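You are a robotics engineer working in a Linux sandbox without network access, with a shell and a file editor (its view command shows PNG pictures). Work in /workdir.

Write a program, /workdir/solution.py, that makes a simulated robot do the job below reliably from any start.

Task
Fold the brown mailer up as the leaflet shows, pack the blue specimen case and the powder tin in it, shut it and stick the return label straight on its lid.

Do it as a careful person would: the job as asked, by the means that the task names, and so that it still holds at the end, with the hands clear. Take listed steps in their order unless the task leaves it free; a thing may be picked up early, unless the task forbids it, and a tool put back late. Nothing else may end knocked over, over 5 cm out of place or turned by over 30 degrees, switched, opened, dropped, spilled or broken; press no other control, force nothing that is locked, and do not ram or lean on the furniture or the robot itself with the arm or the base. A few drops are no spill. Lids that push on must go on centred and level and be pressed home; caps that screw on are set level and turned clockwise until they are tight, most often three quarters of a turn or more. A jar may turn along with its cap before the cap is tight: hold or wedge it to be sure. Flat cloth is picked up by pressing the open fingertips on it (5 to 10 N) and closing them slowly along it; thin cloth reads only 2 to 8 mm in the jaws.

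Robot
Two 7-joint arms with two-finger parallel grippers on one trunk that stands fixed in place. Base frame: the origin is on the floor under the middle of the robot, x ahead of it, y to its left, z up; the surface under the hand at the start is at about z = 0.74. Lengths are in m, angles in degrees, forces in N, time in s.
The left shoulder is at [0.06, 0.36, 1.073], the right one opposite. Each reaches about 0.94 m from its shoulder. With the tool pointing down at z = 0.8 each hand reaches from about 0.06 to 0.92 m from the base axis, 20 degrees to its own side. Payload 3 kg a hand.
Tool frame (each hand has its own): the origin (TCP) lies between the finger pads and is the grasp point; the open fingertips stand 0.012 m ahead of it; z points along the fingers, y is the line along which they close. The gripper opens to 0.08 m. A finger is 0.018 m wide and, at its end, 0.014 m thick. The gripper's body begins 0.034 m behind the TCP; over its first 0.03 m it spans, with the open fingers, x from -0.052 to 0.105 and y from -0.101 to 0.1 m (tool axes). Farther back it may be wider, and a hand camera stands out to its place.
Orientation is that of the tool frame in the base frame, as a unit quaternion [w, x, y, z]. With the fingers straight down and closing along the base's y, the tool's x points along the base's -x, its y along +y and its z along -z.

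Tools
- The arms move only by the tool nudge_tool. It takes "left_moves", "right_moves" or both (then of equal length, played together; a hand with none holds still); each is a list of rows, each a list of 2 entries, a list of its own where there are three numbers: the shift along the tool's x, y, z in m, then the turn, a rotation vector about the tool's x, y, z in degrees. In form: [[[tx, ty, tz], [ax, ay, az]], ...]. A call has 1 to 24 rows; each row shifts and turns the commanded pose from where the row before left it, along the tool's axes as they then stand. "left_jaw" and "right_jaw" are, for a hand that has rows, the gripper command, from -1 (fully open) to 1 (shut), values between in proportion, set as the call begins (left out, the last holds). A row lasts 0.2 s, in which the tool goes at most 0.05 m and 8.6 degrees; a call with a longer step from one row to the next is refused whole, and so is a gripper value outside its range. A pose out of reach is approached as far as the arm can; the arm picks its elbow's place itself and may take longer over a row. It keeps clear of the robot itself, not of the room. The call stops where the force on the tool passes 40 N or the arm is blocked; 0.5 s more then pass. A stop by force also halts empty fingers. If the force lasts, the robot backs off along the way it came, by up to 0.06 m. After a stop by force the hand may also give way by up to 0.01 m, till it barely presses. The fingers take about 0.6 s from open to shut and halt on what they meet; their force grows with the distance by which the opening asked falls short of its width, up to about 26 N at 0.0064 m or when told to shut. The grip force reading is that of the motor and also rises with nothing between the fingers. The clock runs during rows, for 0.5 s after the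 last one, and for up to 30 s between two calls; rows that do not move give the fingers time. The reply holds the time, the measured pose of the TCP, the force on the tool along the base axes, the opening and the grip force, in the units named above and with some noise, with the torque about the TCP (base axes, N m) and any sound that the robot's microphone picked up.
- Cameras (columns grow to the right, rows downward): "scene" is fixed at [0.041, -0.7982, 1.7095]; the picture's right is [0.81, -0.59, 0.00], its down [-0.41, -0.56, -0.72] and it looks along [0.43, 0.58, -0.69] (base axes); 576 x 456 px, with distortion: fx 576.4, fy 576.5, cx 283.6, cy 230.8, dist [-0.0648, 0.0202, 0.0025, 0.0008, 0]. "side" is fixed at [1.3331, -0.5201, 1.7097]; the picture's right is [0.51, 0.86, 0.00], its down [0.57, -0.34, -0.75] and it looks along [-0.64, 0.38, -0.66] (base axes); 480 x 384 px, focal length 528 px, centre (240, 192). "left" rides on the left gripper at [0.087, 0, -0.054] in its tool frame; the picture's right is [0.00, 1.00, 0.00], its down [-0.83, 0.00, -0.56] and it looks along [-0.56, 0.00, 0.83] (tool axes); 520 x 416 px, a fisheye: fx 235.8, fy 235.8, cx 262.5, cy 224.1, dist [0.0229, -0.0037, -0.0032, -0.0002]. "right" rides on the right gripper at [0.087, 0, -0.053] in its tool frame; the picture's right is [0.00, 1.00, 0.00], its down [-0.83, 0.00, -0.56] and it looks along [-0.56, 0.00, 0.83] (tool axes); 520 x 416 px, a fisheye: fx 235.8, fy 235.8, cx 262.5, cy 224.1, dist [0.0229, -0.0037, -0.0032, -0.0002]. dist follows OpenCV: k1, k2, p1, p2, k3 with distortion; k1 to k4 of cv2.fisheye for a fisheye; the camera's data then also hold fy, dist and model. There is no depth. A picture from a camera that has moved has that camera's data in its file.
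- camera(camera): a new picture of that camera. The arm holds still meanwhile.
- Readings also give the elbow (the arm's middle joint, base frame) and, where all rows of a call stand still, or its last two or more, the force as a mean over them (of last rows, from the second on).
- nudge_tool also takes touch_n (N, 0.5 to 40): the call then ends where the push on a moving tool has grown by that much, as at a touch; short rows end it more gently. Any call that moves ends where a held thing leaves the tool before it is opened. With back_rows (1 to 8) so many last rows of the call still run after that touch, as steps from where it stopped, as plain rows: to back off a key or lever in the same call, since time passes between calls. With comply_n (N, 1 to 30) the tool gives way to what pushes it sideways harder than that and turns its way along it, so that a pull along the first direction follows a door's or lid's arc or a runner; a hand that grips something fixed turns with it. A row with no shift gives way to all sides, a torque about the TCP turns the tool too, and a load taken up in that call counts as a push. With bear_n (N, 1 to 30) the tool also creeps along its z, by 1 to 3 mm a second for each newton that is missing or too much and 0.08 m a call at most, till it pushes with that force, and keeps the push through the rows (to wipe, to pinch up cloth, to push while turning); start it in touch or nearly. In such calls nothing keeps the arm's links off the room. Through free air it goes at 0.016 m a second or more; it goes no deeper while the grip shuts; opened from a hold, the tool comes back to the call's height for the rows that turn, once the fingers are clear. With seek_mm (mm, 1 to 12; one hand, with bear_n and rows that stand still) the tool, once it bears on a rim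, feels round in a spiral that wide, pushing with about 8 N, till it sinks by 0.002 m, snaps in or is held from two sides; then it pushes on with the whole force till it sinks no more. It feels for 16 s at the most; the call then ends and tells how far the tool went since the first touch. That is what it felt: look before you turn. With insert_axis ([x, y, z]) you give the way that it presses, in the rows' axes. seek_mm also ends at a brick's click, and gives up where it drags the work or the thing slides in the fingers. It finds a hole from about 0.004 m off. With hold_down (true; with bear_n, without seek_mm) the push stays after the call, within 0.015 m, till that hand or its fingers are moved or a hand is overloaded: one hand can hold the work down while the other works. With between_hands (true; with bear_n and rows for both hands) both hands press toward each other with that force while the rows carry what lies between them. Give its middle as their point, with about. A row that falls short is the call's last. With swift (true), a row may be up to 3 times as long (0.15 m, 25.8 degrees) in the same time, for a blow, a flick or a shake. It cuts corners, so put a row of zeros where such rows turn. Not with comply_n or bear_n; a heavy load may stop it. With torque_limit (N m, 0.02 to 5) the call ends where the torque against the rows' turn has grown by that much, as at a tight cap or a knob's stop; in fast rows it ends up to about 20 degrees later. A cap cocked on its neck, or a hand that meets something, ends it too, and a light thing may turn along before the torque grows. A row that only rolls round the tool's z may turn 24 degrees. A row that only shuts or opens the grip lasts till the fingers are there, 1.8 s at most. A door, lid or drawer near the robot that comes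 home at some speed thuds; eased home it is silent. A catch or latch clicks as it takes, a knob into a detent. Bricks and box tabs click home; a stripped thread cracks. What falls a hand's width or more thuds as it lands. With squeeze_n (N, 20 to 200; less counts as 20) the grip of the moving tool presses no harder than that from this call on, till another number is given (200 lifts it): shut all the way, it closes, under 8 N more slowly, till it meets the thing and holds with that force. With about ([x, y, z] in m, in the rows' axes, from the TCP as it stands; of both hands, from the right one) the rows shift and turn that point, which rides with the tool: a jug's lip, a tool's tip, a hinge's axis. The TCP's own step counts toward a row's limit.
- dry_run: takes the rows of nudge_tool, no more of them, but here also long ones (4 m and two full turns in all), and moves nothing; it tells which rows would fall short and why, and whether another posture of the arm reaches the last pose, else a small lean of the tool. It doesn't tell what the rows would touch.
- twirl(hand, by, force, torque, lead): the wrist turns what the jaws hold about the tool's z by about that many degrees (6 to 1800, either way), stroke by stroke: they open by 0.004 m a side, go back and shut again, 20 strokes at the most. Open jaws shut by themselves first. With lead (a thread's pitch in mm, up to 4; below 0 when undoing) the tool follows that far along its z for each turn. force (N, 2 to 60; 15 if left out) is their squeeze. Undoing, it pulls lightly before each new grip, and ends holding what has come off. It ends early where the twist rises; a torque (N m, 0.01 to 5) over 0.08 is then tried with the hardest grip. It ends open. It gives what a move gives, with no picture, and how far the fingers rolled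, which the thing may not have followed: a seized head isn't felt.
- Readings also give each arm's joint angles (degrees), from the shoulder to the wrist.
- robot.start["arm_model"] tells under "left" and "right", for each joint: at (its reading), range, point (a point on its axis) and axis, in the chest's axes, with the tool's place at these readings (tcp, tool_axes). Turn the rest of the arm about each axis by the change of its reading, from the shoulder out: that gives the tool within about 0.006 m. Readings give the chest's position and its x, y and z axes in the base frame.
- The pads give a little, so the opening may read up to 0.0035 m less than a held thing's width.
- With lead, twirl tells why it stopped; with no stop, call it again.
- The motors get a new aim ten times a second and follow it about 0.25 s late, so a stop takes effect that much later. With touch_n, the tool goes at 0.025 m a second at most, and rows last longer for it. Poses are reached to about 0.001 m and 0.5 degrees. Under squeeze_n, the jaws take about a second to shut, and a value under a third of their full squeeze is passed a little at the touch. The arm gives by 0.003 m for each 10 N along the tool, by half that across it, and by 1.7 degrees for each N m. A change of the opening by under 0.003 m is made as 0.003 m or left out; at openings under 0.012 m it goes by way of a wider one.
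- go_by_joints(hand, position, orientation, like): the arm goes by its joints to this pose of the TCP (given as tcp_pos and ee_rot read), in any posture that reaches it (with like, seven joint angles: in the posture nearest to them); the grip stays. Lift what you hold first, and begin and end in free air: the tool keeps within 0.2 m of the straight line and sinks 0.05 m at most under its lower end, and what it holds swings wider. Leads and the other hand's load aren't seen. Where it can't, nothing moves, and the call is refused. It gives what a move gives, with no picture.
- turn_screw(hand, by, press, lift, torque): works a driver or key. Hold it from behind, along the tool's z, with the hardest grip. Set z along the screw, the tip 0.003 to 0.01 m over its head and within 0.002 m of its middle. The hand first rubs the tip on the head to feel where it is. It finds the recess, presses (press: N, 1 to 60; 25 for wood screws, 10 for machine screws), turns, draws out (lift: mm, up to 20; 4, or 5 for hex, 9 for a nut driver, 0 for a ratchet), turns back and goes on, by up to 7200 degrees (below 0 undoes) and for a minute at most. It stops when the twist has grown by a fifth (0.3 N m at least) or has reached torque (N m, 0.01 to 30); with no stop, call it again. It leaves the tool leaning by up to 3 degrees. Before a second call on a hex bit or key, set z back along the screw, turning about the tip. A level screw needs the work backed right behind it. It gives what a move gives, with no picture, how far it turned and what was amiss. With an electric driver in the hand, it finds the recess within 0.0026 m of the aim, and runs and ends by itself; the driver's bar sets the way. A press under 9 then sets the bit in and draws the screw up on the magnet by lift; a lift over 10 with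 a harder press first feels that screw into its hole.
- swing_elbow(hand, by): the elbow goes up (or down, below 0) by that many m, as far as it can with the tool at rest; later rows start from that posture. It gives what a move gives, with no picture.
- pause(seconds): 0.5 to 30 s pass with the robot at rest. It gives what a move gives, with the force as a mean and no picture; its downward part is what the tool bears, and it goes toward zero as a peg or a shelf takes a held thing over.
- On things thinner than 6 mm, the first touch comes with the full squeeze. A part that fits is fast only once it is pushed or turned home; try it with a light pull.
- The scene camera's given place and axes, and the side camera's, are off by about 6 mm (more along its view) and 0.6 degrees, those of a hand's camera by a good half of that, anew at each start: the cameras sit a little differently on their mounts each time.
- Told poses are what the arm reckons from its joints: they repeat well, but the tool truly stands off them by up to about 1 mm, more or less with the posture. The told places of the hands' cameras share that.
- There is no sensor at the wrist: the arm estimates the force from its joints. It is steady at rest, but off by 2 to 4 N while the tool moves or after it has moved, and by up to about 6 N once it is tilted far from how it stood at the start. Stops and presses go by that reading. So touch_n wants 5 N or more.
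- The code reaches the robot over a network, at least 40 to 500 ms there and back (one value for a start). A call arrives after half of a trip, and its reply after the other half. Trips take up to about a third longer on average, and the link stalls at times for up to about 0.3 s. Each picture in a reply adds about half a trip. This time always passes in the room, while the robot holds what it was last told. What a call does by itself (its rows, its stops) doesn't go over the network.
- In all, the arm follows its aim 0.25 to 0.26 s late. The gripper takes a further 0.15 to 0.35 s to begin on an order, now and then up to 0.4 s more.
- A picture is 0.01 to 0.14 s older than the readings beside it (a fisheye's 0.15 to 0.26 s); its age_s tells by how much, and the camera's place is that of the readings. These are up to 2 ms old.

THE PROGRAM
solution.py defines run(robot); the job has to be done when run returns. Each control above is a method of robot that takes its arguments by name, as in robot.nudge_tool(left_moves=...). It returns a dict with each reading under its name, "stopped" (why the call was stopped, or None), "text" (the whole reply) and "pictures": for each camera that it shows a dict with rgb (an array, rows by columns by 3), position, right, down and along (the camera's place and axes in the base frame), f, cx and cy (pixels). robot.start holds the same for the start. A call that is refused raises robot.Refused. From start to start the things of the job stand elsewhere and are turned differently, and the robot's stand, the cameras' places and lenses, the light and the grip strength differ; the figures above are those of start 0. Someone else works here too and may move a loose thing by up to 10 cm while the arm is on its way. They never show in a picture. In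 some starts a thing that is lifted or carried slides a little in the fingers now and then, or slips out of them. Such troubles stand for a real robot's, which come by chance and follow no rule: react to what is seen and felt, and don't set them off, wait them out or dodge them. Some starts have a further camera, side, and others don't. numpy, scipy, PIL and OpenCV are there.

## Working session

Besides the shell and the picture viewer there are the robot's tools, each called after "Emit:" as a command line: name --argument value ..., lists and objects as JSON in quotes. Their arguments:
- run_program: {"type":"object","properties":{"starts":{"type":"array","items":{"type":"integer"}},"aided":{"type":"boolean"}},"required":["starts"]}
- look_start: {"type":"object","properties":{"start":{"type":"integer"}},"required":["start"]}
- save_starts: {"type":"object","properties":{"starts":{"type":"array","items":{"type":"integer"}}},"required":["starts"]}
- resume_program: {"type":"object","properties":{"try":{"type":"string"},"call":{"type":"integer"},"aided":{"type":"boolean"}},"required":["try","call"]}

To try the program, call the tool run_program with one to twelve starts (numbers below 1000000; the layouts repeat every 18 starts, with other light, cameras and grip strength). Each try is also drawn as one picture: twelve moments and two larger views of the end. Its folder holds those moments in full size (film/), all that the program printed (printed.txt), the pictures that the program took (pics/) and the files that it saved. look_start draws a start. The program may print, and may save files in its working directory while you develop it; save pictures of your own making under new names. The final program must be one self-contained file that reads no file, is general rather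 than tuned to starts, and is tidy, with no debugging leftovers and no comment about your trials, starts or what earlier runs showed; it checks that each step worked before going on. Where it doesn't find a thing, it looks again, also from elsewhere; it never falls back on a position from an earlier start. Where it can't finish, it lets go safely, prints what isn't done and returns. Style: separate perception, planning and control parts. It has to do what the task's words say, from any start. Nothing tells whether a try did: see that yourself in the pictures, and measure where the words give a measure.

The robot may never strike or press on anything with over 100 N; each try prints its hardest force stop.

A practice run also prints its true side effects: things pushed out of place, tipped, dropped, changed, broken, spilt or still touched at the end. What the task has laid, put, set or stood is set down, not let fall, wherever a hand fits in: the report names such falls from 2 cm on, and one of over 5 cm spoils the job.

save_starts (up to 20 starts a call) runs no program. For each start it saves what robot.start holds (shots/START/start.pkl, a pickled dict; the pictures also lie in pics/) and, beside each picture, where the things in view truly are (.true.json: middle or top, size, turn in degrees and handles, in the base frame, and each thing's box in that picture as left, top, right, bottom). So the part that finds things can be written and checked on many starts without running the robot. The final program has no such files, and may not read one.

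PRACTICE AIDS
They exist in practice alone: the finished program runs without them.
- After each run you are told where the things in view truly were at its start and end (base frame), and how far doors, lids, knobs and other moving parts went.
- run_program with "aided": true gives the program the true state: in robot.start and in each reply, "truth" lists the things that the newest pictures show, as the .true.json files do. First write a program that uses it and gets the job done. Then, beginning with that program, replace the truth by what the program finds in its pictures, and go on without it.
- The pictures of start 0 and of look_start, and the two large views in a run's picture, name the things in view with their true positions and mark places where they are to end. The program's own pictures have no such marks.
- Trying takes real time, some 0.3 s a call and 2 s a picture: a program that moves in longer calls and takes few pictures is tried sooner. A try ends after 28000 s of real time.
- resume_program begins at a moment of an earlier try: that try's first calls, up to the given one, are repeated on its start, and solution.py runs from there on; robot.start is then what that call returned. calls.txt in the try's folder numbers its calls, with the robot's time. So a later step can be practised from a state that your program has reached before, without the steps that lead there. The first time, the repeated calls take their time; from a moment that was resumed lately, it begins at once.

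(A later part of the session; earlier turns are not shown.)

View /workdir/runs/058_start27/film.png

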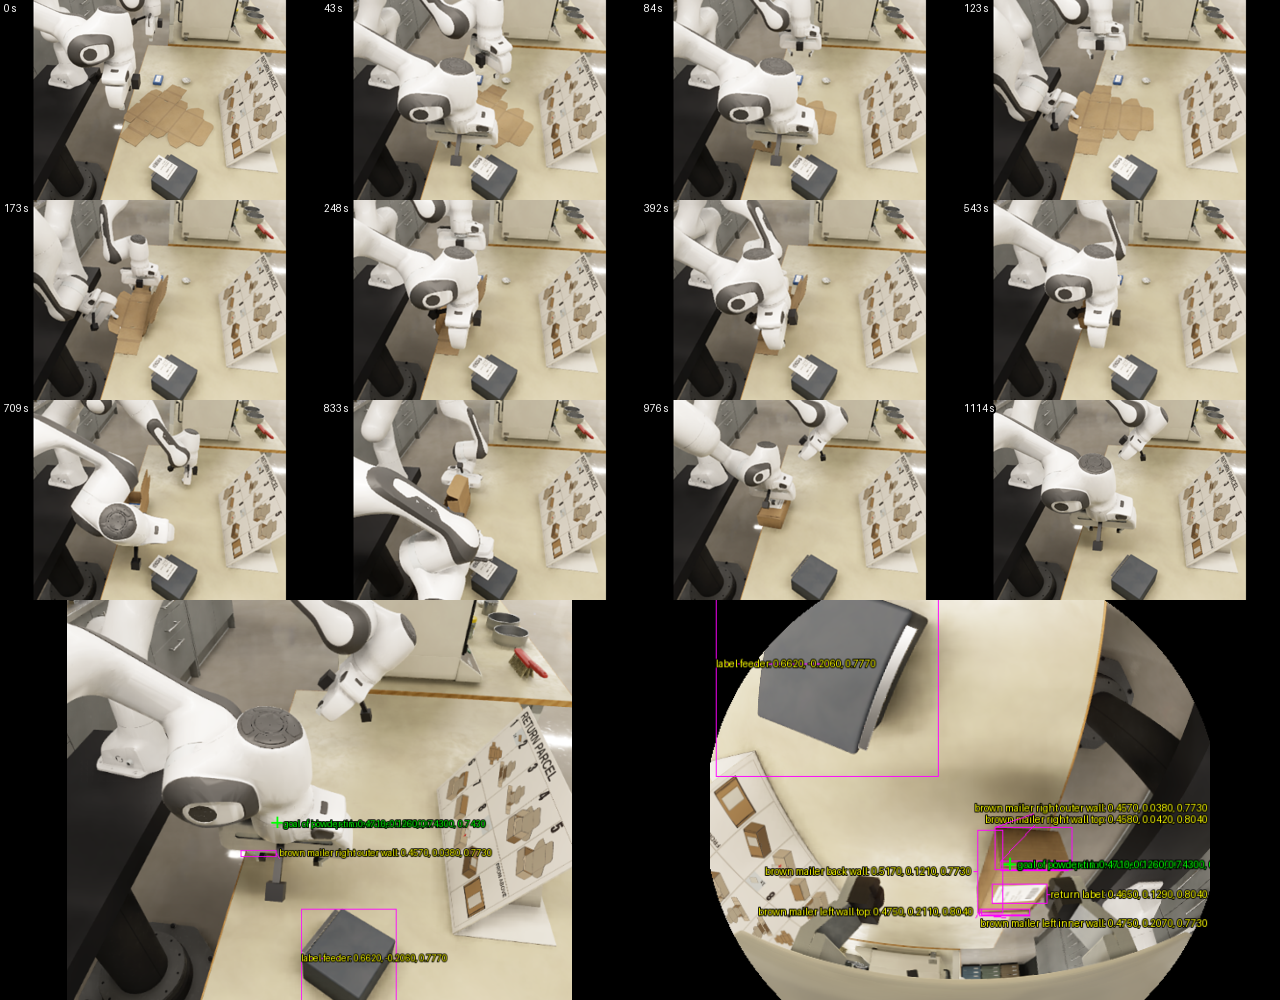

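```bash
cd /workdir && cat fin.sh && ./fin.sh && wc -l solution.py && sed -n 1,420p solution.py
```

```text
#!/bin/bash
# final single file without marks
cd /workdir
cat dev/p_geo.py dev/p_see.py dev/p_plan.py dev/p_ctl.py dev/p_job.py | python3 -c "
import sys,re
s=sys.stdin.read()
s=re.sub(r'; self\.(mark|seen)\(.*','',s)
s=re.sub(r'^ *self\.(mark|seen)\(.*\n','',s,flags=re.M)
sys.stdout.write(s)" > ${1:-solution.py}
python3 -m py_compile ${1:-solution.py} && wc ${1:-solution.py}
 1367  7794 63811 solution.py
1367 solution.py
"""Folds the mailer, packs the case and the tin in it, shuts it and sticks the label on its lid."""
import math
import re

import cv2
import numpy as np
from scipy import ndimage, optimize
from scipy.spatial.transform import Rotation

# Geometry. Places on the table are in mm, angles in degrees.

TABLE = 0.74
LEFT, RIGHT = 1, -1
SIDES = {LEFT: 'left', RIGHT: 'right'}
TIP = 12.2
DOWN = np.array([[-1., 0, 0], [0, 1, 0], [0, 0, -1]])


class Trouble(Exception):
    """A step did not work."""


def sin(degrees):
    return math.sin(math.radians(degrees))


def cos(degrees):
    return math.cos(math.radians(degrees))


def turn(axis, degrees):
    c, s = cos(degrees), sin(degrees)
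    return np.array({'x': [[1, 0, 0], [0, c, -s], [0, s, c]],
                     'y': [[c, 0, s], [0, 1, 0], [-s, 0, c]],
                     'z': [[c, -s, 0], [s, c, 0], [0, 0, 1]]}[axis])


def sweep(first, last, step=8.0):
    return np.linspace(first, last, int(abs(last - first) / step) + 2)


def attitude(lean_u=0.0, lean_v=0.0, yaw=0.0):
    """Tool axes with the wrist leaning toward +u and +v; at yaw 0 the camera is on the -u side."""
    return turn('y', lean_u) @ turn('x', -lean_v) @ turn('z', yaw) @ DOWN


class Frame:
    """A frame over the table: u ahead, v to the left, z up; `slope` tips u downward."""

    def __init__(self, x, y, yaw=0.0, z=0.0, slope=0.0):
        self.x, self.y, self.yaw = x, y, yaw
        self.origin = np.array([x, y, z]) / 1000 + (0, 0, TABLE)
        self.axes = turn('z', yaw) @ turn('y', slope)

    def points(self, local):
        return self.origin + np.asarray(local) @ self.axes.T / 1000

    def point(self, u, v, z=0.0):
        return self.points((u, v, z))

    def local(self, point):
        return (np.asarray(point) - self.origin) @ self.axes * 1000

    def moved(self, u, v, yaw=0.0):
        x, y, _ = ROOM.local(self.point(u, v))
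        return Frame(x, y, self.yaw + yaw)

    def pose(self, u, v, z, axes=DOWN, at=(0, 0, TIP)):
        """The tool pose that puts the tool's point `at` on (u, v, z)."""
        axes = self.axes @ axes
        return self.point(u, v, z) - axes @ np.array(at) / 1000, axes


ROOM = Frame(0, 0)

# The mailer's frame lies under the middle of its base, with u toward the lid of the flat blank.
HALF, WALL, SIDE, EAR_V, WING_V, LID = 51.5, 62.8, 88.3, 85.0, 76.8, 100.0
MID = 1.5
TOP = WALL + MID
STRADDLE = 44


def rectangle(u0, u1, v0, v1):
    return [(u0, v0), (u1, v0), (u1, v1), (u0, v1)]


# name: (outline of the top, its height, the turns it may lie at)
THINGS = {'case': (rectangle(-38, 38, -24, 24), 18, range(-180, 0, 4)),
          'tin': ([(24 * cos(a), 24 * sin(a)) for a in range(0, 360, 15)], 18, [0]),
          'label': (rectangle(-40, 40, -30, 30), 75.5, range(-60, 61, 4))}


def mailer_panels():
    """name: (parent, hinge axis, hinge place, sense of folding, outline in the flat blank)"""
    back, top = HALF + WALL, HALF + WALL + LID
    ear = np.array([(55.5, EAR_V), (113.5, EAR_V), (111.5, 108), (99, 132), (60, 132), (55.5, 128)])
    wing = np.array([(118, WING_V), (120, 88), (126, 100), (136, 112), (149, 123), (161, 131), (191, 131), (208, WING_V)])
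    panels = {'base': (None, 'x', 0, 0, rectangle(-HALF, HALF, -SIDE, SIDE)),
              'front wall': ('base', 'y', -HALF, 1, rectangle(-back, -HALF, -EAR_V, EAR_V)),
              'back wall': ('base', 'y', HALF, -1, rectangle(HALF, back, -EAR_V, EAR_V)),
              'lid': ('back wall', 'y', back, -1, rectangle(back, top, -77.5, 77.5)),
              'flap': ('lid', 'y', top, -1, [(top, -71), (255, -71), (268, -58), (268, 58), (255, 71), (top, 71)])}
    for side, name in SIDES.items():
        inner = np.array([(-49, 158.1), (49, 158.1), (46.5, 219.3), (-46.5, 219.3)])
        for part, parent, hinge, outline in (
                ('front ear', 'front wall', EAR_V, ear * (-1, 1)),
                ('back ear', 'back wall', EAR_V, ear),
                ('wing', 'lid', WING_V, wing),
                ('outer wall', 'base', SIDE, rectangle(-53, 53, SIDE, 151.4)),
                ('wall top', f'{name} outer wall', 151.4, rectangle(-49, 49, 151.4, 158.1)),
                ('inner wall', f'{name} wall top', 158.1, inner)):
            panels[f'{name} {part}'] = (parent, 'x', side * hinge, side, np.array(outline) * (1, side))
    return panels


PANELS = mailer_panels()
FOLDS = list(PANELS)[1:]
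SLABS = {name: np.array([(u, v, z) for u, v in panel[4] for z in (0, 2 * MID)]) for name, panel in PANELS.items()}


def side_folds(side, *angles):
    return {f'{SIDES[side]} {part}': angle for part, angle in zip(('outer wall', 'wall top', 'inner wall'), angles)}


def mailer_corners(state):
    """The corners of each panel in the base frame, for a state of x, y, yaw and fold angles."""
    box = Frame(state['x'], state['y'], state['yaw'])
    placed = {None: (box.axes / 1000, box.origin)}
    corners = []
    for name, (parent, axis, place, sense, _) in PANELS.items():
        axes, origin = placed[parent]
        hinge = np.array((0, place, MID) if axis == 'x' else (place, 0, MID))
        folded = axes @ turn(axis, sense * state.get(name, 0))
        placed[name] = folded, origin + (axes - folded) @ hinge
        corners.append(SLABS[name] @ folded.T + placed[name][1])
    return corners


# Perception

class View:
    """A hand camera's picture. `mount` is how far the camera sits off its told place and axes."""

    def __init__(self, picture, hand_pose, side, mount):
        self.picture, self.side, self.mount = picture, side, mount
        self.told = np.array(picture['position']), np.array([picture[key] for key in ('right', 'down', 'along')])
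        self.colour = np.log(cv2.GaussianBlur(picture['rgb'].astype(np.float32), (0, 0), 0.8) + 10)
        rays = self.pixel_rays()
        self.clear = self.clear_of_hand(rays, *hand_pose)
        self.outside = self.card_distance(rays)

    def camera(self, mount=None):
        mount = self.mount if mount is None else mount
        place, axes = self.told
        return place + mount[:3] @ axes / 1000, cv2.Rodrigues(np.radians(mount[3:]))[0] @ axes

    def bent(self, angle):
        return angle * (1 + sum(k * angle ** (2 * n + 2) for n, k in enumerate(self.picture['dist'])))

    def project(self, points, mount=None):
        place, axes = self.camera(mount)
        x, y, z = np.moveaxis((points - place) @ axes.T, -1, 0)
        radius = np.hypot(x, y) + 1e-9
        scale = self.bent(np.arctan2(radius, z)) / radius
        lens = self.picture
        return np.stack([lens['cx'] + lens['f'] * x * scale, lens['cy'] + lens['fy'] * y * scale], axis=-1)

    def pixel_rays(self):
        lens = self.picture
        rows, columns = np.indices(lens['rgb'].shape[:2])
        x, y = (columns - lens['cx']) / lens['f'], (rows - lens['cy']) / lens['fy']
        radius = np.hypot(x, y) + 1e-9
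        angles = np.linspace(0, 1.3, 100)
        angle = np.interp(radius, self.bent(angles), angles)
        return np.dstack([x * np.sin(angle) / radius, y * np.sin(angle) / radius, np.cos(angle)]) @ self.told[1]

    def clear_of_hand(self, rays, tcp, tool):
        """The pixels inside the lens's circle that the open hand does not cover."""
        eye, along = (self.told[0] - tcp) @ tool * 1000, rays @ tool
        _, y, z = np.moveaxis(eye + along * ((12 - eye[0]) / np.minimum(along[..., :1], -1e-6)), -1, 0)
        covered = (z < -27) | ((z < 19) & (abs(y) > 24) & (abs(y) < 90))
        return ~covered & (rays @ self.told[1][2] > cos(61))

    def card_distance(self, rays):
        """For each pixel, how many pixels it lies outside the brown card; below 0 inside."""
        red, green, blue = np.moveaxis(self.colour, -1, 0)
        brown = red - green - 0.15 * (green - blue)
        eye = self.told[0]
        x, y, _ = np.moveaxis(eye + rays * (TABLE - eye[2]) / np.minimum(rays[..., 2:], -1e-6), -1, 0)
        table = self.clear & (x > 0.38) & (x < 0.8) & (abs(y) < 0.6)
        table &= green > np.percentile(green[table], 80) - 0.4
        brown -= np.percentile(brown[table], 25)
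        card = cv2.resize(brown, None, fx=2, fy=2, interpolation=cv2.INTER_LINEAR) > 0.052
        card = cv2.morphologyEx(card.astype(np.uint8), cv2.MORPH_CLOSE, np.ones((3, 3), np.uint8))
        card = cv2.morphologyEx(card, cv2.MORPH_OPEN, cv2.getStructuringElement(cv2.MORPH_ELLIPSE, (9, 9)))
        outside, inside = (cv2.distanceTransform(mask, cv2.DIST_L2, 5) for mask in (1 - card, card))
        return cv2.resize((outside - inside + card - 0.5) / 2, None, fx=0.5, fy=0.5, interpolation=cv2.INTER_AREA)

    def sees(self, points):
        columns, rows = np.moveaxis(self.project(points), -1, 0)
        return ndimage.map_coordinates(self.clear, [rows, columns], order=0)

    def off_card(self, points, mount=None):
        columns, rows = np.moveaxis(self.project(points, mount), -1, 0)
        return ndimage.map_coordinates(self.outside, [rows, columns], order=1, mode='nearest')

    def colours(self, points):
        return cv2.remap(self.colour, self.project(points).astype(np.float32), None, cv2.INTER_LINEAR)


def grid(frame, u_range, v_range, step):
    """Points over a frame's plane, as a picture whose rows run along u and columns along v."""
    u, v = np.meshgrid(np.arange(*u_range, step), np.arange(*v_range, step), indexing='ij')
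    return frame.points(np.dstack([u, v, 0 * u]))


def best_match(field, templates):
    """(score, row, column, key) of the template's middle where it suits the field best."""
    results = []
    for key, template in templates.items():
        rows, columns = (size // 2 for size in template.shape[:2])
        padded = cv2.copyMakeBorder(field.astype(np.float32), rows, rows, columns, columns, cv2.BORDER_CONSTANT)
        _, score, _, (column, row) = cv2.minMaxLoc(cv2.matchTemplate(padded, template.astype(np.float32), cv2.TM_CCORR))
        results.append((score, row, column, key))
    return max(results)


def search_blank(views):
    """The rough state of the flat blank, wherever it lies within reach."""
    step, reach = 5, 60
    u_range, v_range = (250, 830), (-500, 560)
    points = grid(Frame(0, 0, z=2), u_range, v_range, step)
    field = np.clip(sum(np.where(view.sees(points), -np.sign(view.off_card(points)), 0) for view in views), -1, 1)
    templates = {}
    for yaw in range(-90, 91, 3):
        shape = np.zeros((2 * reach + 1, 2 * reach + 1), np.uint8)
        for corners in mailer_corners({'x': 0, 'y': 0, 'yaw': yaw}):
            cv2.fillConvexPoly(shape, np.int32(np.round(corners[::2, 1::-1] * 1000 / step + reach)), 1)
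        templates[yaw] = (2.0 * shape - cv2.dilate(shape, np.ones((11, 11), np.uint8))) / shape.sum()
    _, row, column, yaw = best_match(field, templates)
    return {'x': u_range[0] + step * row, 'y': v_range[0] + step * column, 'yaw': yaw}


def silhouette(view, corners):
    """Points on the visible outline of the panels, as weights on all their corners."""
    eye = view.camera()[0]
    everything = np.vstack(corners)
    ahead = everything.mean(axis=0) - eye
    axes = Rotation.align_vectors([(0, 0, 1)], [ahead])[0].as_matrix()
    seen = (everything - eye) @ axes.T
    flat = seen[:, :2] / np.maximum(seen[:, 2:], 0.01)
    hulls, weights, probes, first = [], [], [], 0
    for panel in corners:
        ring = first + cv2.convexHull(flat[first:first + len(panel)].astype(np.float32), returnPoints=False)[:, 0]
        first += len(panel)
        along = flat[np.roll(ring, -1)] - flat[ring]
        outward = along[:, ::-1] * (1, -1) / (np.linalg.norm(along, axis=1, keepdims=True) + 1e-12)
        hulls.append((outward, np.sum(outward * flat[ring], axis=1)))
        for a, b, normal in zip(ring, np.roll(ring, -1), outward):
            count = round(np.linalg.norm(flat[a] - flat[b]) / 0.022)
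            for t in (np.arange(count) + 0.5) / max(count, 1):
                weight = np.zeros(len(everything))
                weight[[a, b]] = 1 - t, t
                point = weight @ seen
                weights.append(weight)
                probes.append([point[:2] / point[2] + normal * out for out in (0.002, 0.016)])
    weights, probes = np.array(weights), np.array(probes)
    hidden = np.any([np.all(probes @ outward.T < offset, axis=-1) for outward, offset in hulls], axis=(0, 2))
    return weights[~hidden & view.sees(weights @ everything)]


def search_mailer(view, state, count=3):
    """The states, shifted and turned from this one, whose outline lies best on the card's edge."""
    shifts = grid(ROOM, (-120, 121), (-120, 121), 8).reshape(-1, 1, 3) - ROOM.origin
    results = []
    for yaw in state['yaw'] + np.arange(-36, 37, 4):
        corners = mailer_corners({**state, 'yaw': yaw})
        points = silhouette(view, corners) @ np.vstack(corners) + shifts
        costs = np.where(view.sees(points), np.minimum(abs(view.off_card(points)), 12), 8).mean(axis=1)
        dx, dy, _ = shifts[costs.argmin(), 0] * 1000
        results.append((costs.min(), state['x'] + dx, state['y'] + dy, yaw))
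    return [{**state, 'x': x, 'y': y, 'yaw': yaw} for _, x, y, yaw in sorted(results)[:count]]


def fit_mailer(views, guess, spread, calibrate=False):
    """Fits the mailer's outline to the card in the views.

    `spread` names what may change, with the size of its doubt. With `calibrate` the cameras' mounts are fitted too.
    Gives the state and the share of the outline that lies on an edge of the card.
    """
    names = list(spread)
    sides = sorted({view.side for view in views}) if calibrate else []
    prior = np.array([guess.get(name, 0) for name in names] + [0] * 6 * len(sides) + [0], float)
    doubt = np.array([spread[name] for name in names] + [3, 3, 6, 0.4, 0.4, 0.4] * len(sides) + [0.3], float)

    def unpacked(values):
        return {**guess, **dict(zip(names, values))}, dict(zip(sides, values[len(names):-1].reshape(-1, 6)))

    def misses(values, outlines):
        state, mounts = unpacked(values)
        corners = np.vstack(mailer_corners(state))
        return np.concatenate([view.off_card(outline @ corners, mounts.get(view.side))
                               for view, outline in zip(views, outlines)]) - values[-1]

    values = prior.copy()
    for scale in (10, 6, 3, 2, 1, 0.7):
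        corners = mailer_corners(unpacked(values)[0])
        outlines = [silhouette(view, corners) for view in views]
        for _ in range(3):
            miss = misses(values, outlines)
            slopes = np.column_stack([(misses(values + nudge, outlines) - miss) / 0.05 for nudge in np.diag(doubt * 0.05)])
            weighted = slopes.T * 0.3 / (scale ** 2 + miss ** 2)
            values -= doubt * np.linalg.solve(weighted @ slopes + np.eye(len(values)), weighted @ miss + (values - prior) / doubt)
    return *unpacked(values), np.mean(abs(misses(values, outlines)) < 1.5)


def mismatch(views, state):
    """In how many pixels the card differs from the mailer in this state."""
    count = 0
    for view in views:
        drawn = np.zeros(view.clear.shape, np.uint8)
        for corners in mailer_corners(state):
            pixels = view.project((corners[:, None] + corners).reshape(-1, 3) / 2)
            cv2.fillConvexPoly(drawn, cv2.convexHull(np.int32(pixels.round())), 1)
        count += np.count_nonzero((drawn != (view.outside < 0)) & view.clear)
    return count


def search_folds(views, state, names):
    """The state with those of the named folds set anew that plainly stand at another angle."""
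    for name in names:
        cost, angle = min((mismatch(views, {**state, name: angle}), angle) for angle in range(1, 120, 12))
        if cost < mismatch(views, state) - 300 * len(views):
            state = {**state, name: angle}
    return state


def find_mailer(views, guess, in_doubt=()):
    """The state of the mailer and how well it agrees with the views; it may have been moved since the guess."""
    def fit(state):
        return fit_mailer(views, state, {**{name: 10 for name in PANELS if state.get(name)}, 'x': 15, 'y': 15, 'yaw': 6})[::2]

    fits = [fit(guess)]
    if fits[0][1] < 0.75:
        fits += [fit(state) for state in search_mailer(views[-1], guess)]
    state, agreement = max(fits, key=lambda result: result[1])
    refolded = search_folds(views, state, in_doubt)
    return (state, agreement) if refolded is state else fit(refolded)


def find_table_edge(views):
    """A frame on the table's near edge, with u pointing onto the table; None if the edge is not in view."""
    marks = []
    for view in views:
        points = grid(ROOM, (220, 480), (-500, 500), 2)
        light = cv2.blur(view.colours(points)[..., 0], (5, 1))
        steps = np.where(view.sees(points[2:]) & view.sees(points[:-2]), light[2:] - light[:-2], 0)
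        marks += [ROOM.local(points[row + 1, column])[:2] for column, row in enumerate(steps.argmax(axis=0))
                  if steps[row, column] > 0.12]
    x, y = np.reshape(marks, (-1, 2)).T
    lines = [(abs(x - slope * y - offset) < 3) for slope in np.arange(-0.2, 0.2, 0.01) for offset in range(220, 480, 2)]
    on_line = max(lines, key=np.count_nonzero)
    if np.count_nonzero(on_line) < 100:
        return None
    slope, offset = np.polyfit(y[on_line], x[on_line], 1)
    return Frame(offset, 0, -math.degrees(math.atan(slope)))


def edge_directions(view, points):
    """How each edge runs in the picture at these points, as a doubled angle, so that light and shade don't matter."""
    colours = view.colours(points)
    green = colours[..., 1:2]
    colours = cv2.GaussianBlur(np.dstack([green, 1.5 * (colours[..., 2:] - green)]), (0, 0), 0.8)
    rise = np.gradient(colours, axis=0) + 1j * np.gradient(colours, axis=1)
    doubled = np.sum(rise ** 2, axis=2) / (np.sum(abs(rise) ** 2, axis=2) + 0.012 ** 2) * view.sees(points)
    return np.dstack([doubled.real, doubled.imag])


def outline_template(outline, yaw, step):
    corners = np.array(outline) @ turn('z', yaw)[:2, :2].T / step
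    reach = int(abs(corners).max()) + 3
    template = np.zeros((2 * reach + 1, 2 * reach + 1), complex)
    count = 0
    for a, b in zip(corners, np.roll(corners, -1, axis=0)):
        along = complex(*(b - a))
        for place in np.linspace(a, b, round(3 * abs(along)), endpoint=False) + reach:
            (row, column), (down, right) = place.astype(int), place % 1
            template[row:row + 2, column:column + 2] -= np.outer((1 - down, down), (1 - right, right)) * (along / abs(along)) ** 2
            count += 1
    return np.dstack([template.real, template.imag]) / count


def find_outline(views, outline, plane, u_range, v_range, yaws, step=1.0):
    """(score, u, v, yaw) of a flat outline in the plane of a frame; the score is 1 if all of it shows clearly."""
    margin = np.linalg.norm(outline, axis=1).max() + 4
    u_range, v_range = ((low - margin, high + margin) for low, high in (u_range, v_range))
    points = grid(plane, u_range, v_range, step)
    templates = {yaw: outline_template(outline, yaw, step) for yaw in yaws}
    score, row, column, yaw = max(best_match(edge_directions(view, points), templates) for view in views)
    return score, u_range[0] + step * row, v_range[0] + step * column, yaw


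def find_thing(views, name, around, reach):
    """The frame of the case, the tin or the label within `reach` (along x, y) of a place; None if it doesn't show."""
    outline, height, yaws = THINGS[name]
    plane = Frame(*around, z=height)
    score, u, v, yaw = find_outline(views, outline, plane, *[(-r, r) for r in reach], yaws, 2)
    fine = np.arange(-3, 4) + yaw if len(yaws) > 1 else yaws
    _, u, v, yaw = find_outline(views, outline, plane, (u - 4, u + 4), (v - 4, v + 4), fine)
    return Frame(around[0] + u, around[1] + v, yaw) if score > 0.74 else None


def find_label(view, box, u, z, slope):
    """(u, v, yaw) of the label from where it should be over the mailer; None if it doesn't show there."""
    place = box.moved(u, 0)
    plane = Frame(place.x, place.y, place.yaw, z, slope)
    score, *offset = find_outline([view], THINGS['label'][0], plane, (-25, 25), (-25, 25), range(-25, 26))
    return offset if score > 0.6 else None
```

```bash
cd /workdir && sed -n 420,860p solution.py
```

```text
# Planning. These functions only compute poses; a pose is the TCP's place and the tool's axes in the base frame.

def swung(box, pose, u, by):
    """A pose turned about the crease at u; above 0 it goes toward the lid."""
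    spin = box.axes @ turn('y', by) @ box.axes.T
    hinge = box.point(u, 0, MID)
    return hinge + spin @ (pose[0] - hinge), spin @ pose[1]


def carried(pose, old, new, count=3):
    """The way of a pose that rides with a frame from old to new."""
    frames = [Frame(*place) for place in np.linspace((old.x, old.y, old.yaw), (new.x, new.y, new.yaw), count + 1)[1:]]
    return [(frame.points(old.local(pose[0])), frame.axes @ old.axes.T @ pose[1]) for frame in frames]


def home(site, side, axes=None):
    """Where a hand waits beside the mailer."""
    return site.pose(90, 245 * side, 180, attitude(0, 0, -90 * side) if axes is None else axes)


def viewpoint(x, y, z, yaw):
    return Frame(x, y).pose(0, 0, z, attitude(0, 0, yaw), (-15, 0, TIP))


def choose_site(edge, case, tin, label):
    """The place at the table's edge that is midway between the feeder and the things to be packed."""
    y = (label.moved(-16, 60).y + min(case.y - 42, tin.y + 40)) / 2 + 5
    return edge.moved(max(50, 448 - edge.x), y)


def front_wall_overhangs(box, edge, site):
    """Whether a finger fits under the front wall, clear of the table and of the robot."""
    u, v, _ = edge.local(box.point(-88, -55))
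    return max(-60, 340 - edge.x) < u < -4 and abs(v + 55 - site.y) < 35 and abs(box.yaw - site.yaw) < 12


def drag_way(held, box, edge, site):
    """Sideways first, then to the edge; it aims beyond that, because the fingertips slip on the blank."""
    brink = edge.moved(min(62, site.x - edge.x), site.y)
    aside = Frame(box.x, brink.y, box.yaw)
    goal = Frame(brink.x + 0.15 * (brink.x - box.x), brink.y, brink.yaw + 0.35 * (brink.yaw - box.yaw))
    way = carried(held, box, aside, 1)
    return way + carried(way[0], aside, goal, 5)


def overhang_grip(box, u=0, z=0):
    """The grip on the front wall, which lifts it by 35 degrees as the jaws shut."""
    return box.pose(u - HALF - 45 * cos(35), -55, z + MID + 45 * sin(35), attitude(-55, 0, 90), (0, 0, 0))


def flip_way(box, held, first, last):
    """Tips the base over the back crease; past 60 degrees the front wall bends back to keep the hand high."""
    return [swung(box, swung(box, (held[0] + box.axes[:, 0] * 0.005 * min(1, a / 60), held[1]), -HALF, min(0, 60 - a)), HALF, a)
            for a in sweep(first, last, 6)]


def front_push_way(box, first, last):
    """The fingers rise with the front wall's top edge till it is upright, and then lean on its face."""
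    places = [(WALL * cos(a), 80 * sin(a) - 30) if a < 90 else (50 * cos(a), MID + 50 * sin(a) - 2 * cos(a))
              for a in sweep(first, last, 6)]
    return [box.pose(-HALF - 2 - out, -30, z, DOWN, (-9, 0, TIP)) for out, z in places]


def front_grip(box, side, lean, v, z, tilt):
    """The grip on the upright front wall, z up from its crease."""
    return box.pose(-HALF - z * sin(tilt), v * side, z, attitude(-tilt, lean * side, -90 * side), (0, 0, 0))


def ear_pose(box, side, end, fold, z, radius=38, gap=0):
    """One finger of the open hand on the outer face of the front (end -1) or back (end 1) ear."""
    off = MID + gap
    u = end * (HALF + (4 if end > 0 else 2) - radius * sin(fold) + off * cos(fold))
    v = side * (EAR_V + radius * cos(fold) + off * sin(fold))
    finger = 40 + 12 * np.clip((fold - 70 if end > 0 else 110 - fold) / 40, 0, 1)
    return box.pose(u, v, z, attitude(0, 38 * side, 90 * side), (9, -side * finger, TIP))


def front_ear_way(box, side, first, last):
    return [ear_pose(box, side, -1, a, 35 + 0.3 * max(0, a - 90)) for a in sweep(first, last, 10)]


def tuck_pose(box, side, fold, z=26, gap=0):
    """One finger on the back ear, with the hand turned so that it can follow it far in under the lid."""
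    off = MID + gap
    return box.pose(65 - 38 * sin(fold) + off * cos(fold), side * (EAR_V + 38 * cos(fold) + off * sin(fold)), z,
                    attitude(-10, 0, 0), (9 * np.clip((70 - fold) / 10, -1, 1), -side * 56, TIP))


def lift_pose(box, side, v, z):
    """One finger under the side panel; the camera passes in front of the panel."""
    return box.pose(-36, v * side, z, attitude(0, 45 * side, 90 * side), (9, -side * 47, TIP))


def lift_way(box, side, *arcs):
    """Along arcs about the side crease, each given as (radius, first angle, last angle)."""
    return [lift_pose(box, side, SIDE + radius * cos(a) + MID * sin(a), radius * sin(a))
            for radius, first, last in arcs for a in sweep(first, last, 10)]


def level_pose(box, side, u, v, z):
    """The hand lies level and reaches in from the side, with the lower edge of its fingers at z."""
    return box.pose(u, v * side, z, attitude(0.5, 86 * side, 90 * side), (-9.2, 0, TIP))


def back_ear_corner(lean):
    """The point on the back ear's top edge that the bracing finger bears on, as the back wall leans back."""
    return np.array([HALF + 60 * sin(lean) - 23 * cos(lean), 0, MID + 60 * cos(lean) + 23 * sin(lean)])


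def roll_pose(box, side, v, z, lean, opening):
    """The outer finger's tip at (v, z), with the jaws across the side wall."""
    return box.pose(-12 - max(0, v - 130) / 10, v * side, z, attitude(0, lean * side), (0, side * opening / 2, TIP))


def item_grip(box, name, item):
    """The frame in which a thing is gripped. Near the mailer the hand is turned so that its body stays clear."""
    if name == 'case':
        return item.moved(-9, 0)
    return Frame(item.x, item.y, 0 if box.local(item.origin)[1] > 215 else -90)


def carry_way(box, grip, v):
    """Keeps the thing low over the table till it has to cross the side wall."""
    return [grip.pose(0, 0, 35), box.pose(-20, 240, 40), box.pose(-20, 215, 85), box.pose(-15, v, 85), box.pose(-7, v, 60)]


def wing_pose(box, side, fold, gap=0):
    """One finger behind a wing of the upright lid."""
    off = MID + gap
    finger = 39 - 14 * np.clip((fold - 75) / 30, 0, 1)
    return box.pose(HALF - 42 * sin(fold) + off * cos(fold), side * (WING_V + 42 * cos(fold) + off * sin(fold)), 120,
                    attitude(0, 72 * side, 90 * side), (0, side * finger, TIP))


def flap_pose(box, fold, radius=38, gap=0):
    """One finger behind the flap of the upright lid."""
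    off = MID + gap
    return box.pose(HALF - radius * sin(fold) + off * cos(fold), 76, TOP + LID + radius * cos(fold) + off * sin(fold),
                    DOWN, (9 * np.clip((90 - fold) / 15, -1, 1), 0, TIP))


def straddle_pose(box, lid, flap, lean, lift=0):
    """One fingertip on the lid and the other on the flap, which holds both at these angles."""
    def along(angle):
        return np.array([-sin(angle), cos(angle)])

    across = STRADDLE * np.array([-cos(lean), sin(lean)])
    crease = (HALF, TOP) + LID * along(lid)
    on_lid, on_flap = crease + MID * along(lid - 90), crease + MID * along(lid + flap - 90)
    back, _ = np.linalg.solve(np.column_stack([along(lid), along(lid + flap)]), across + on_lid - on_flap)
    u, z = on_lid - back * along(lid) + across / 2 + lift * along(-lean)
    return box.pose(u, -10, z, attitude(lean, 0, 90))


def shut_way(box):
    """Brings the lid down while it bends the flap so far that it passes inside the front wall."""
    keys = [(-5, 74, 33), (20, 72, 24), (35, 92, 6), (45, 112, -8), (58, 116, -16), (68, 112, -20)]
    return [straddle_pose(box, *keys[0], 25)] + [straddle_pose(box, *key) for first, last in zip(keys, keys[1:])
                                                 for key in np.linspace(first, last, 4)[1:]]


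def lid_pose(box, lid, lean=0):
    """The hind fingertip on the lid."""
    return box.pose(HALF - 62 * sin(lid) + MID * cos(lid), -10, TOP + 62 * cos(lid) + MID * sin(lid),
                    attitude(lean, 0, 90), (0, -STRADDLE / 2, TIP))


def label_attitude(label):
    """Tool axes for pinching the label's free end, turned aside so far as the right wrist needs it."""
    bearing = math.degrees(math.atan2(label.y + 360, label.x - 60))
    return attitude(-55, 0, 90) @ turn('y', np.clip(label.yaw - bearing + 24, 0, 42))


def label_pose(frame, axes, u, z):
    return frame.pose(u, 0, z, axes, (-9, 0, TIP))


def lay_way(box, axes):
    """Sets the hanging label's far end on the lid and lowers its near end about that."""
    return [label_pose(box, axes, 41.5 - 63 * cos(a), 65 + 63 * sin(a)) for a in sweep(53, 14)]


# Control

STIFFNESS = 2.4  # N for each mm that a hand is commanded into the work
STILL = [[[0, 0, 0], [0, 0, 0]]]


class Arm:
    """The joints of an arm, as the robot describes them."""

    def __init__(self, start, side):
        self.model = {key: np.array(value, float) for key, value in start['arm_model'][SIDES[side]].items()}
        self.chest = np.array(start['chest position']), np.array(start['chest axes']).T

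    def tool_pose(self, joints):
        model = self.model
        origin, axes = self.chest
        spins = Rotation.from_rotvec(model['axis'] * (joints - model['at'])[:, None], degrees=True).as_matrix()
        for point, spin in zip(model['point'], spins):
            origin, axes = origin + axes @ (point - spin @ point), axes @ spin
        return origin + axes @ model['tcp'], axes @ model['tool_axes']

    def posture(self, pose, twist):
        """Joint angles that reach the pose with the elbow up and the upper arm twisted outward by `twist`."""
        def misses(joints):
            place, axes = self.tool_pose(joints)
            return np.r_[4 * (place - pose[0]), (axes - pose[1]).ravel(), 0.1 * math.radians(joints[2] - twist)]

        low, high = (self.model['range'] + (8, -8)).T
        low[5] = 8
        return min((optimize.least_squares(misses, (0, 10, twist, 120, 0, 60, roll), bounds=(low, high), max_nfev=40)
                    for roll in (-140, -45, 50)), key=lambda fit: fit.cost).x


class Hand:
    """Moves one arm. While it is `loaded`, its commanded pose `aim` lies deeper than the measured one."""

    def __init__(self, rig, side):
        self.rig, self.side = rig, side
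        self.name = SIDES[side]
        self.arm = Arm(rig.last, side)
        self.mount = np.zeros(6)
        self.aim, self.loaded = None, False
        self.least_width = 0
        self.taken_from = None

    def reading(self, key):
        return self.rig.last[f'{self.name}_{key}']

    @property
    def pose(self):
        w, x, y, z = self.reading('ee_rot')
        return np.array(self.reading('tcp_pos')), Rotation.from_quat([x, y, z, w]).as_matrix()

    @property
    def tip(self):
        place, axes = self.pose
        return place + axes[:, 2] * TIP / 1000

    @property
    def width(self):
        return self.reading('gripper_width') * 1000

    @property
    def force(self):
        return np.array(self.reading('ft_force'))

    @property
    def start(self):
        """Where the next rows begin."""
        return self.aim if self.loaded and self.aim else self.pose

    def lean_and_yaw(self, axes):
        """Splits an attitude so that going between two never winds the wrist past its end."""
        lean = Rotation.align_vectors([-axes[:, 2]], [(0, 0, 1)])[0]
        flat = lean.inv().as_matrix() @ axes @ DOWN
        yaw = math.atan2(flat[1, 0], flat[0, 0])
        if self.side == LEFT and yaw > 0.75 * math.pi:
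            yaw -= 2 * math.pi
        return np.append(lean.as_rotvec(), yaw)

    def rows(self, way, speed):
        place, axes = self.start
        rows, legs = [], []
        for leg, (goal, goal_axes) in enumerate(way):
            first, last = self.lean_and_yaw(axes), self.lean_and_yaw(goal_axes)
            count = max(1, math.ceil(np.linalg.norm(goal - place) * 5000 / speed))
            while True:
                steps = np.linspace(first, last, count + 1)
                turns = (Rotation.from_rotvec(steps[:, :3]) * Rotation.from_rotvec(steps[:, 3:] * (0, 0, 1))
                         * Rotation.from_matrix(DOWN))
                spins = (turns[:-1].inv() * turns[1:]).as_rotvec(degrees=True)
                if np.linalg.norm(spins, axis=1).max() < 8.5:
                    break
                count += 1
            shifts = turns[:-1].inv().apply((goal - place) / count)
            rows += np.stack([shifts, spins], axis=1).tolist()
            legs += [leg] * count
            place, axes = goal, goal_axes
        return rows, legs

    def nudge(self, rows, opening=None, **options):
        """Plays the rows and gives why they were stopped, if they were."""
        if opening is not None:
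            options[f'{self.name}_jaw'] = 1 - opening / 40
            self.least_width = 0
        return self.rig.call('nudge_tool', **{f'{self.name}_moves': rows}, **options)['stopped']

    def play(self, way, speed, options):
        rows, legs = self.rows(way, speed)
        self.aim = None
        for first in range(0, len(rows), 24):
            stop = self.nudge(rows[first:first + 24], **options)
            if stop and 'touch_n' in options and 'as much as' in stop:
                return True
            if stop and 'left the tool' in stop:
                row = first + int(re.search(r'row (\d+)', stop)[1]) - 1
                return self.play(way[legs[row]:], speed, options)
            if stop:
                raise Trouble(f'the {self.name} hand was {stop}')
        return False

    def move(self, *way, speed=230, unload=False, **options):
        """Goes through the poses at up to `speed` mm/s; tells whether a touch ended the move."""
        if self.play(way, speed, options):
            return True
        self.loaded = self.loaded and not unload
        if not self.loaded and self.miss(way[-1]) > 6:
            self.play(way[-1:], min(speed, 80), {})
        if self.miss(way[-1]) > (15 if self.loaded else 6):
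            raise Trouble(f'the {self.name} hand fell {self.miss(way[-1]):.0f} mm short')
        self.aim = way[-1]
        return False

    def push(self, *way, **options):
        """Moves along the way as far as the work lets it."""
        try:
            self.move(*way, **options)
        except Trouble:
            self.aim = None

    def fly(self, pose, twist=0):
        """Goes through free air by the joints, which gives the arm a known posture."""
        x, y, z, w = Rotation.from_matrix(pose[1]).as_quat()
        self.aim, self.loaded = None, False
        try:
            self.rig.call('go_by_joints', hand=self.name, position=pose[0].tolist(), orientation=[w, x, y, z],
                          like=self.arm.posture(pose, twist).tolist())
        except Trouble:
            self.move(pose)

    def miss(self, goal):
        return np.linalg.norm(self.pose[0] - goal[0]) * 1000

    def shifted(self, shift):
        place, axes = self.start
        return place + np.array(shift) / 1000, axes

    def backed(self, distance):
        return self.shifted(-distance * self.start[1][:, 2])

    def raised(self, z):
        """The present pose with the TCP at least z mm over the table."""
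        return self.shifted((0, 0, max(5, z - (self.start[0][2] - TABLE) * 1000)))

    def view(self):
        self.rig.wait(0.5)
        picture = self.rig.call('camera', camera=self.name)['pictures'][self.name]
        return View(picture, self.pose, self.side, self.mount)

    def jaws(self, opening, **options):
        self.nudge(STILL * 3, opening, **options)

    def grip(self, least, most):
        """Shuts the jaws on something of this thickness; from then on its loss is noticed."""
        self.jaws(0)
        if not least < self.width < most:
            raise Trouble(f'the {self.name} hand closed to {self.width:.1f} mm, not to {least} to {most} mm')
        self.loaded, self.least_width = True, least

    def bear(self, force, rows=STILL * 10, axis=None):
        """Pushes with that force along the tool, or along an axis of the base frame, while it plays the rows."""
        axis = self.pose[1][:, 2] if axis is None else np.array(axis)
        if not self.nudge(rows, bear_n=force, insert_axis=(axis @ self.pose[1]).tolist()):
            self.aim, self.loaded = (self.pose[0] + axis * force / STIFFNESS / 1000, self.pose[1]), True

    def press(self, force, reach=16):
        """Feels its way down and stays pressing with about that force."""
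        if not self.move(self.shifted((0, 0, -reach)), speed=15, touch_n=6):
            raise Trouble(f'the {self.name} hand felt nothing under it')
        self.loaded = True
        self.move(self.shifted((0, 0, (4 - force) / STIFFNESS)), speed=20)


class Rig:
    """The robot with its two hands and its latest readings."""

    def __init__(self, robot):
        self.robot = robot
        self.last = dict(robot.start)
        self.hand = {side: Hand(self, side) for side in SIDES}

    def call(self, tool, **arguments):
        try:
            reply = getattr(self.robot, tool)(**arguments)
        except self.robot.Refused as refusal:
            raise Trouble(f'{tool} was refused: {refusal}') from refusal
        self.last.update(reply)
        for hand in self.hand.values():
            if reply['stopped']:
                hand.aim = None
            if hand.least_width and hand.width < hand.least_width:
                hand.aim, hand.least_width, hand.taken_from = None, 0, None
                raise Trouble(f'the {hand.name} hand lost what it held')
        return reply

    def wait(self, seconds):
        self.call('pause', seconds=seconds)


class Bench:
    """Keeps track of the mailer and the things, and of where the hands wait."""

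    def __init__(self, robot):
        self.rig = Rig(robot)
        self.hand = self.rig.hand
        self.left, self.right = self.hand[LEFT], self.hand[RIGHT]
        self.state = dict.fromkeys(PANELS, 0)
        self.things, self.views = {}, []
        self.edge = self.site = None

    @property
    def box(self):
        return Frame(self.state['x'], self.state['y'], self.state['yaw'])

    @property
    def stand(self):
        return Frame(self.state['x'], self.state['y'])

    def expect_at(self, frame):
        self.state.update(x=frame.x, y=frame.y, yaw=frame.yaw)

    def park(self, side, *way):
        """Takes a hand out along the way to its place beside the mailer."""
        hand = self.hand[side]
        hand.move(*way, home(self.stand, side, (way[-1] if way else hand.start)[1]), unload=True)

    def ready(self, side, axes=None, twist=0):
        """Puts a hand beside the mailer in the attitude and posture in which it is to begin."""
        hand = self.hand[side]
        if hand.miss(home(self.stand, side)) > 80:
            self.park(side)
        hand.fly(home(self.stand, side, axes), twist)
        return hand

    def survey(self):
        """Finds the blank, the table's edge and the things, and from the blank how the cameras sit on the hands."""
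        for height, aside in ((235, 70), (310, 150), (270, 0)):
            views = [hand.view() for hand in (self.left, self.right)]
```

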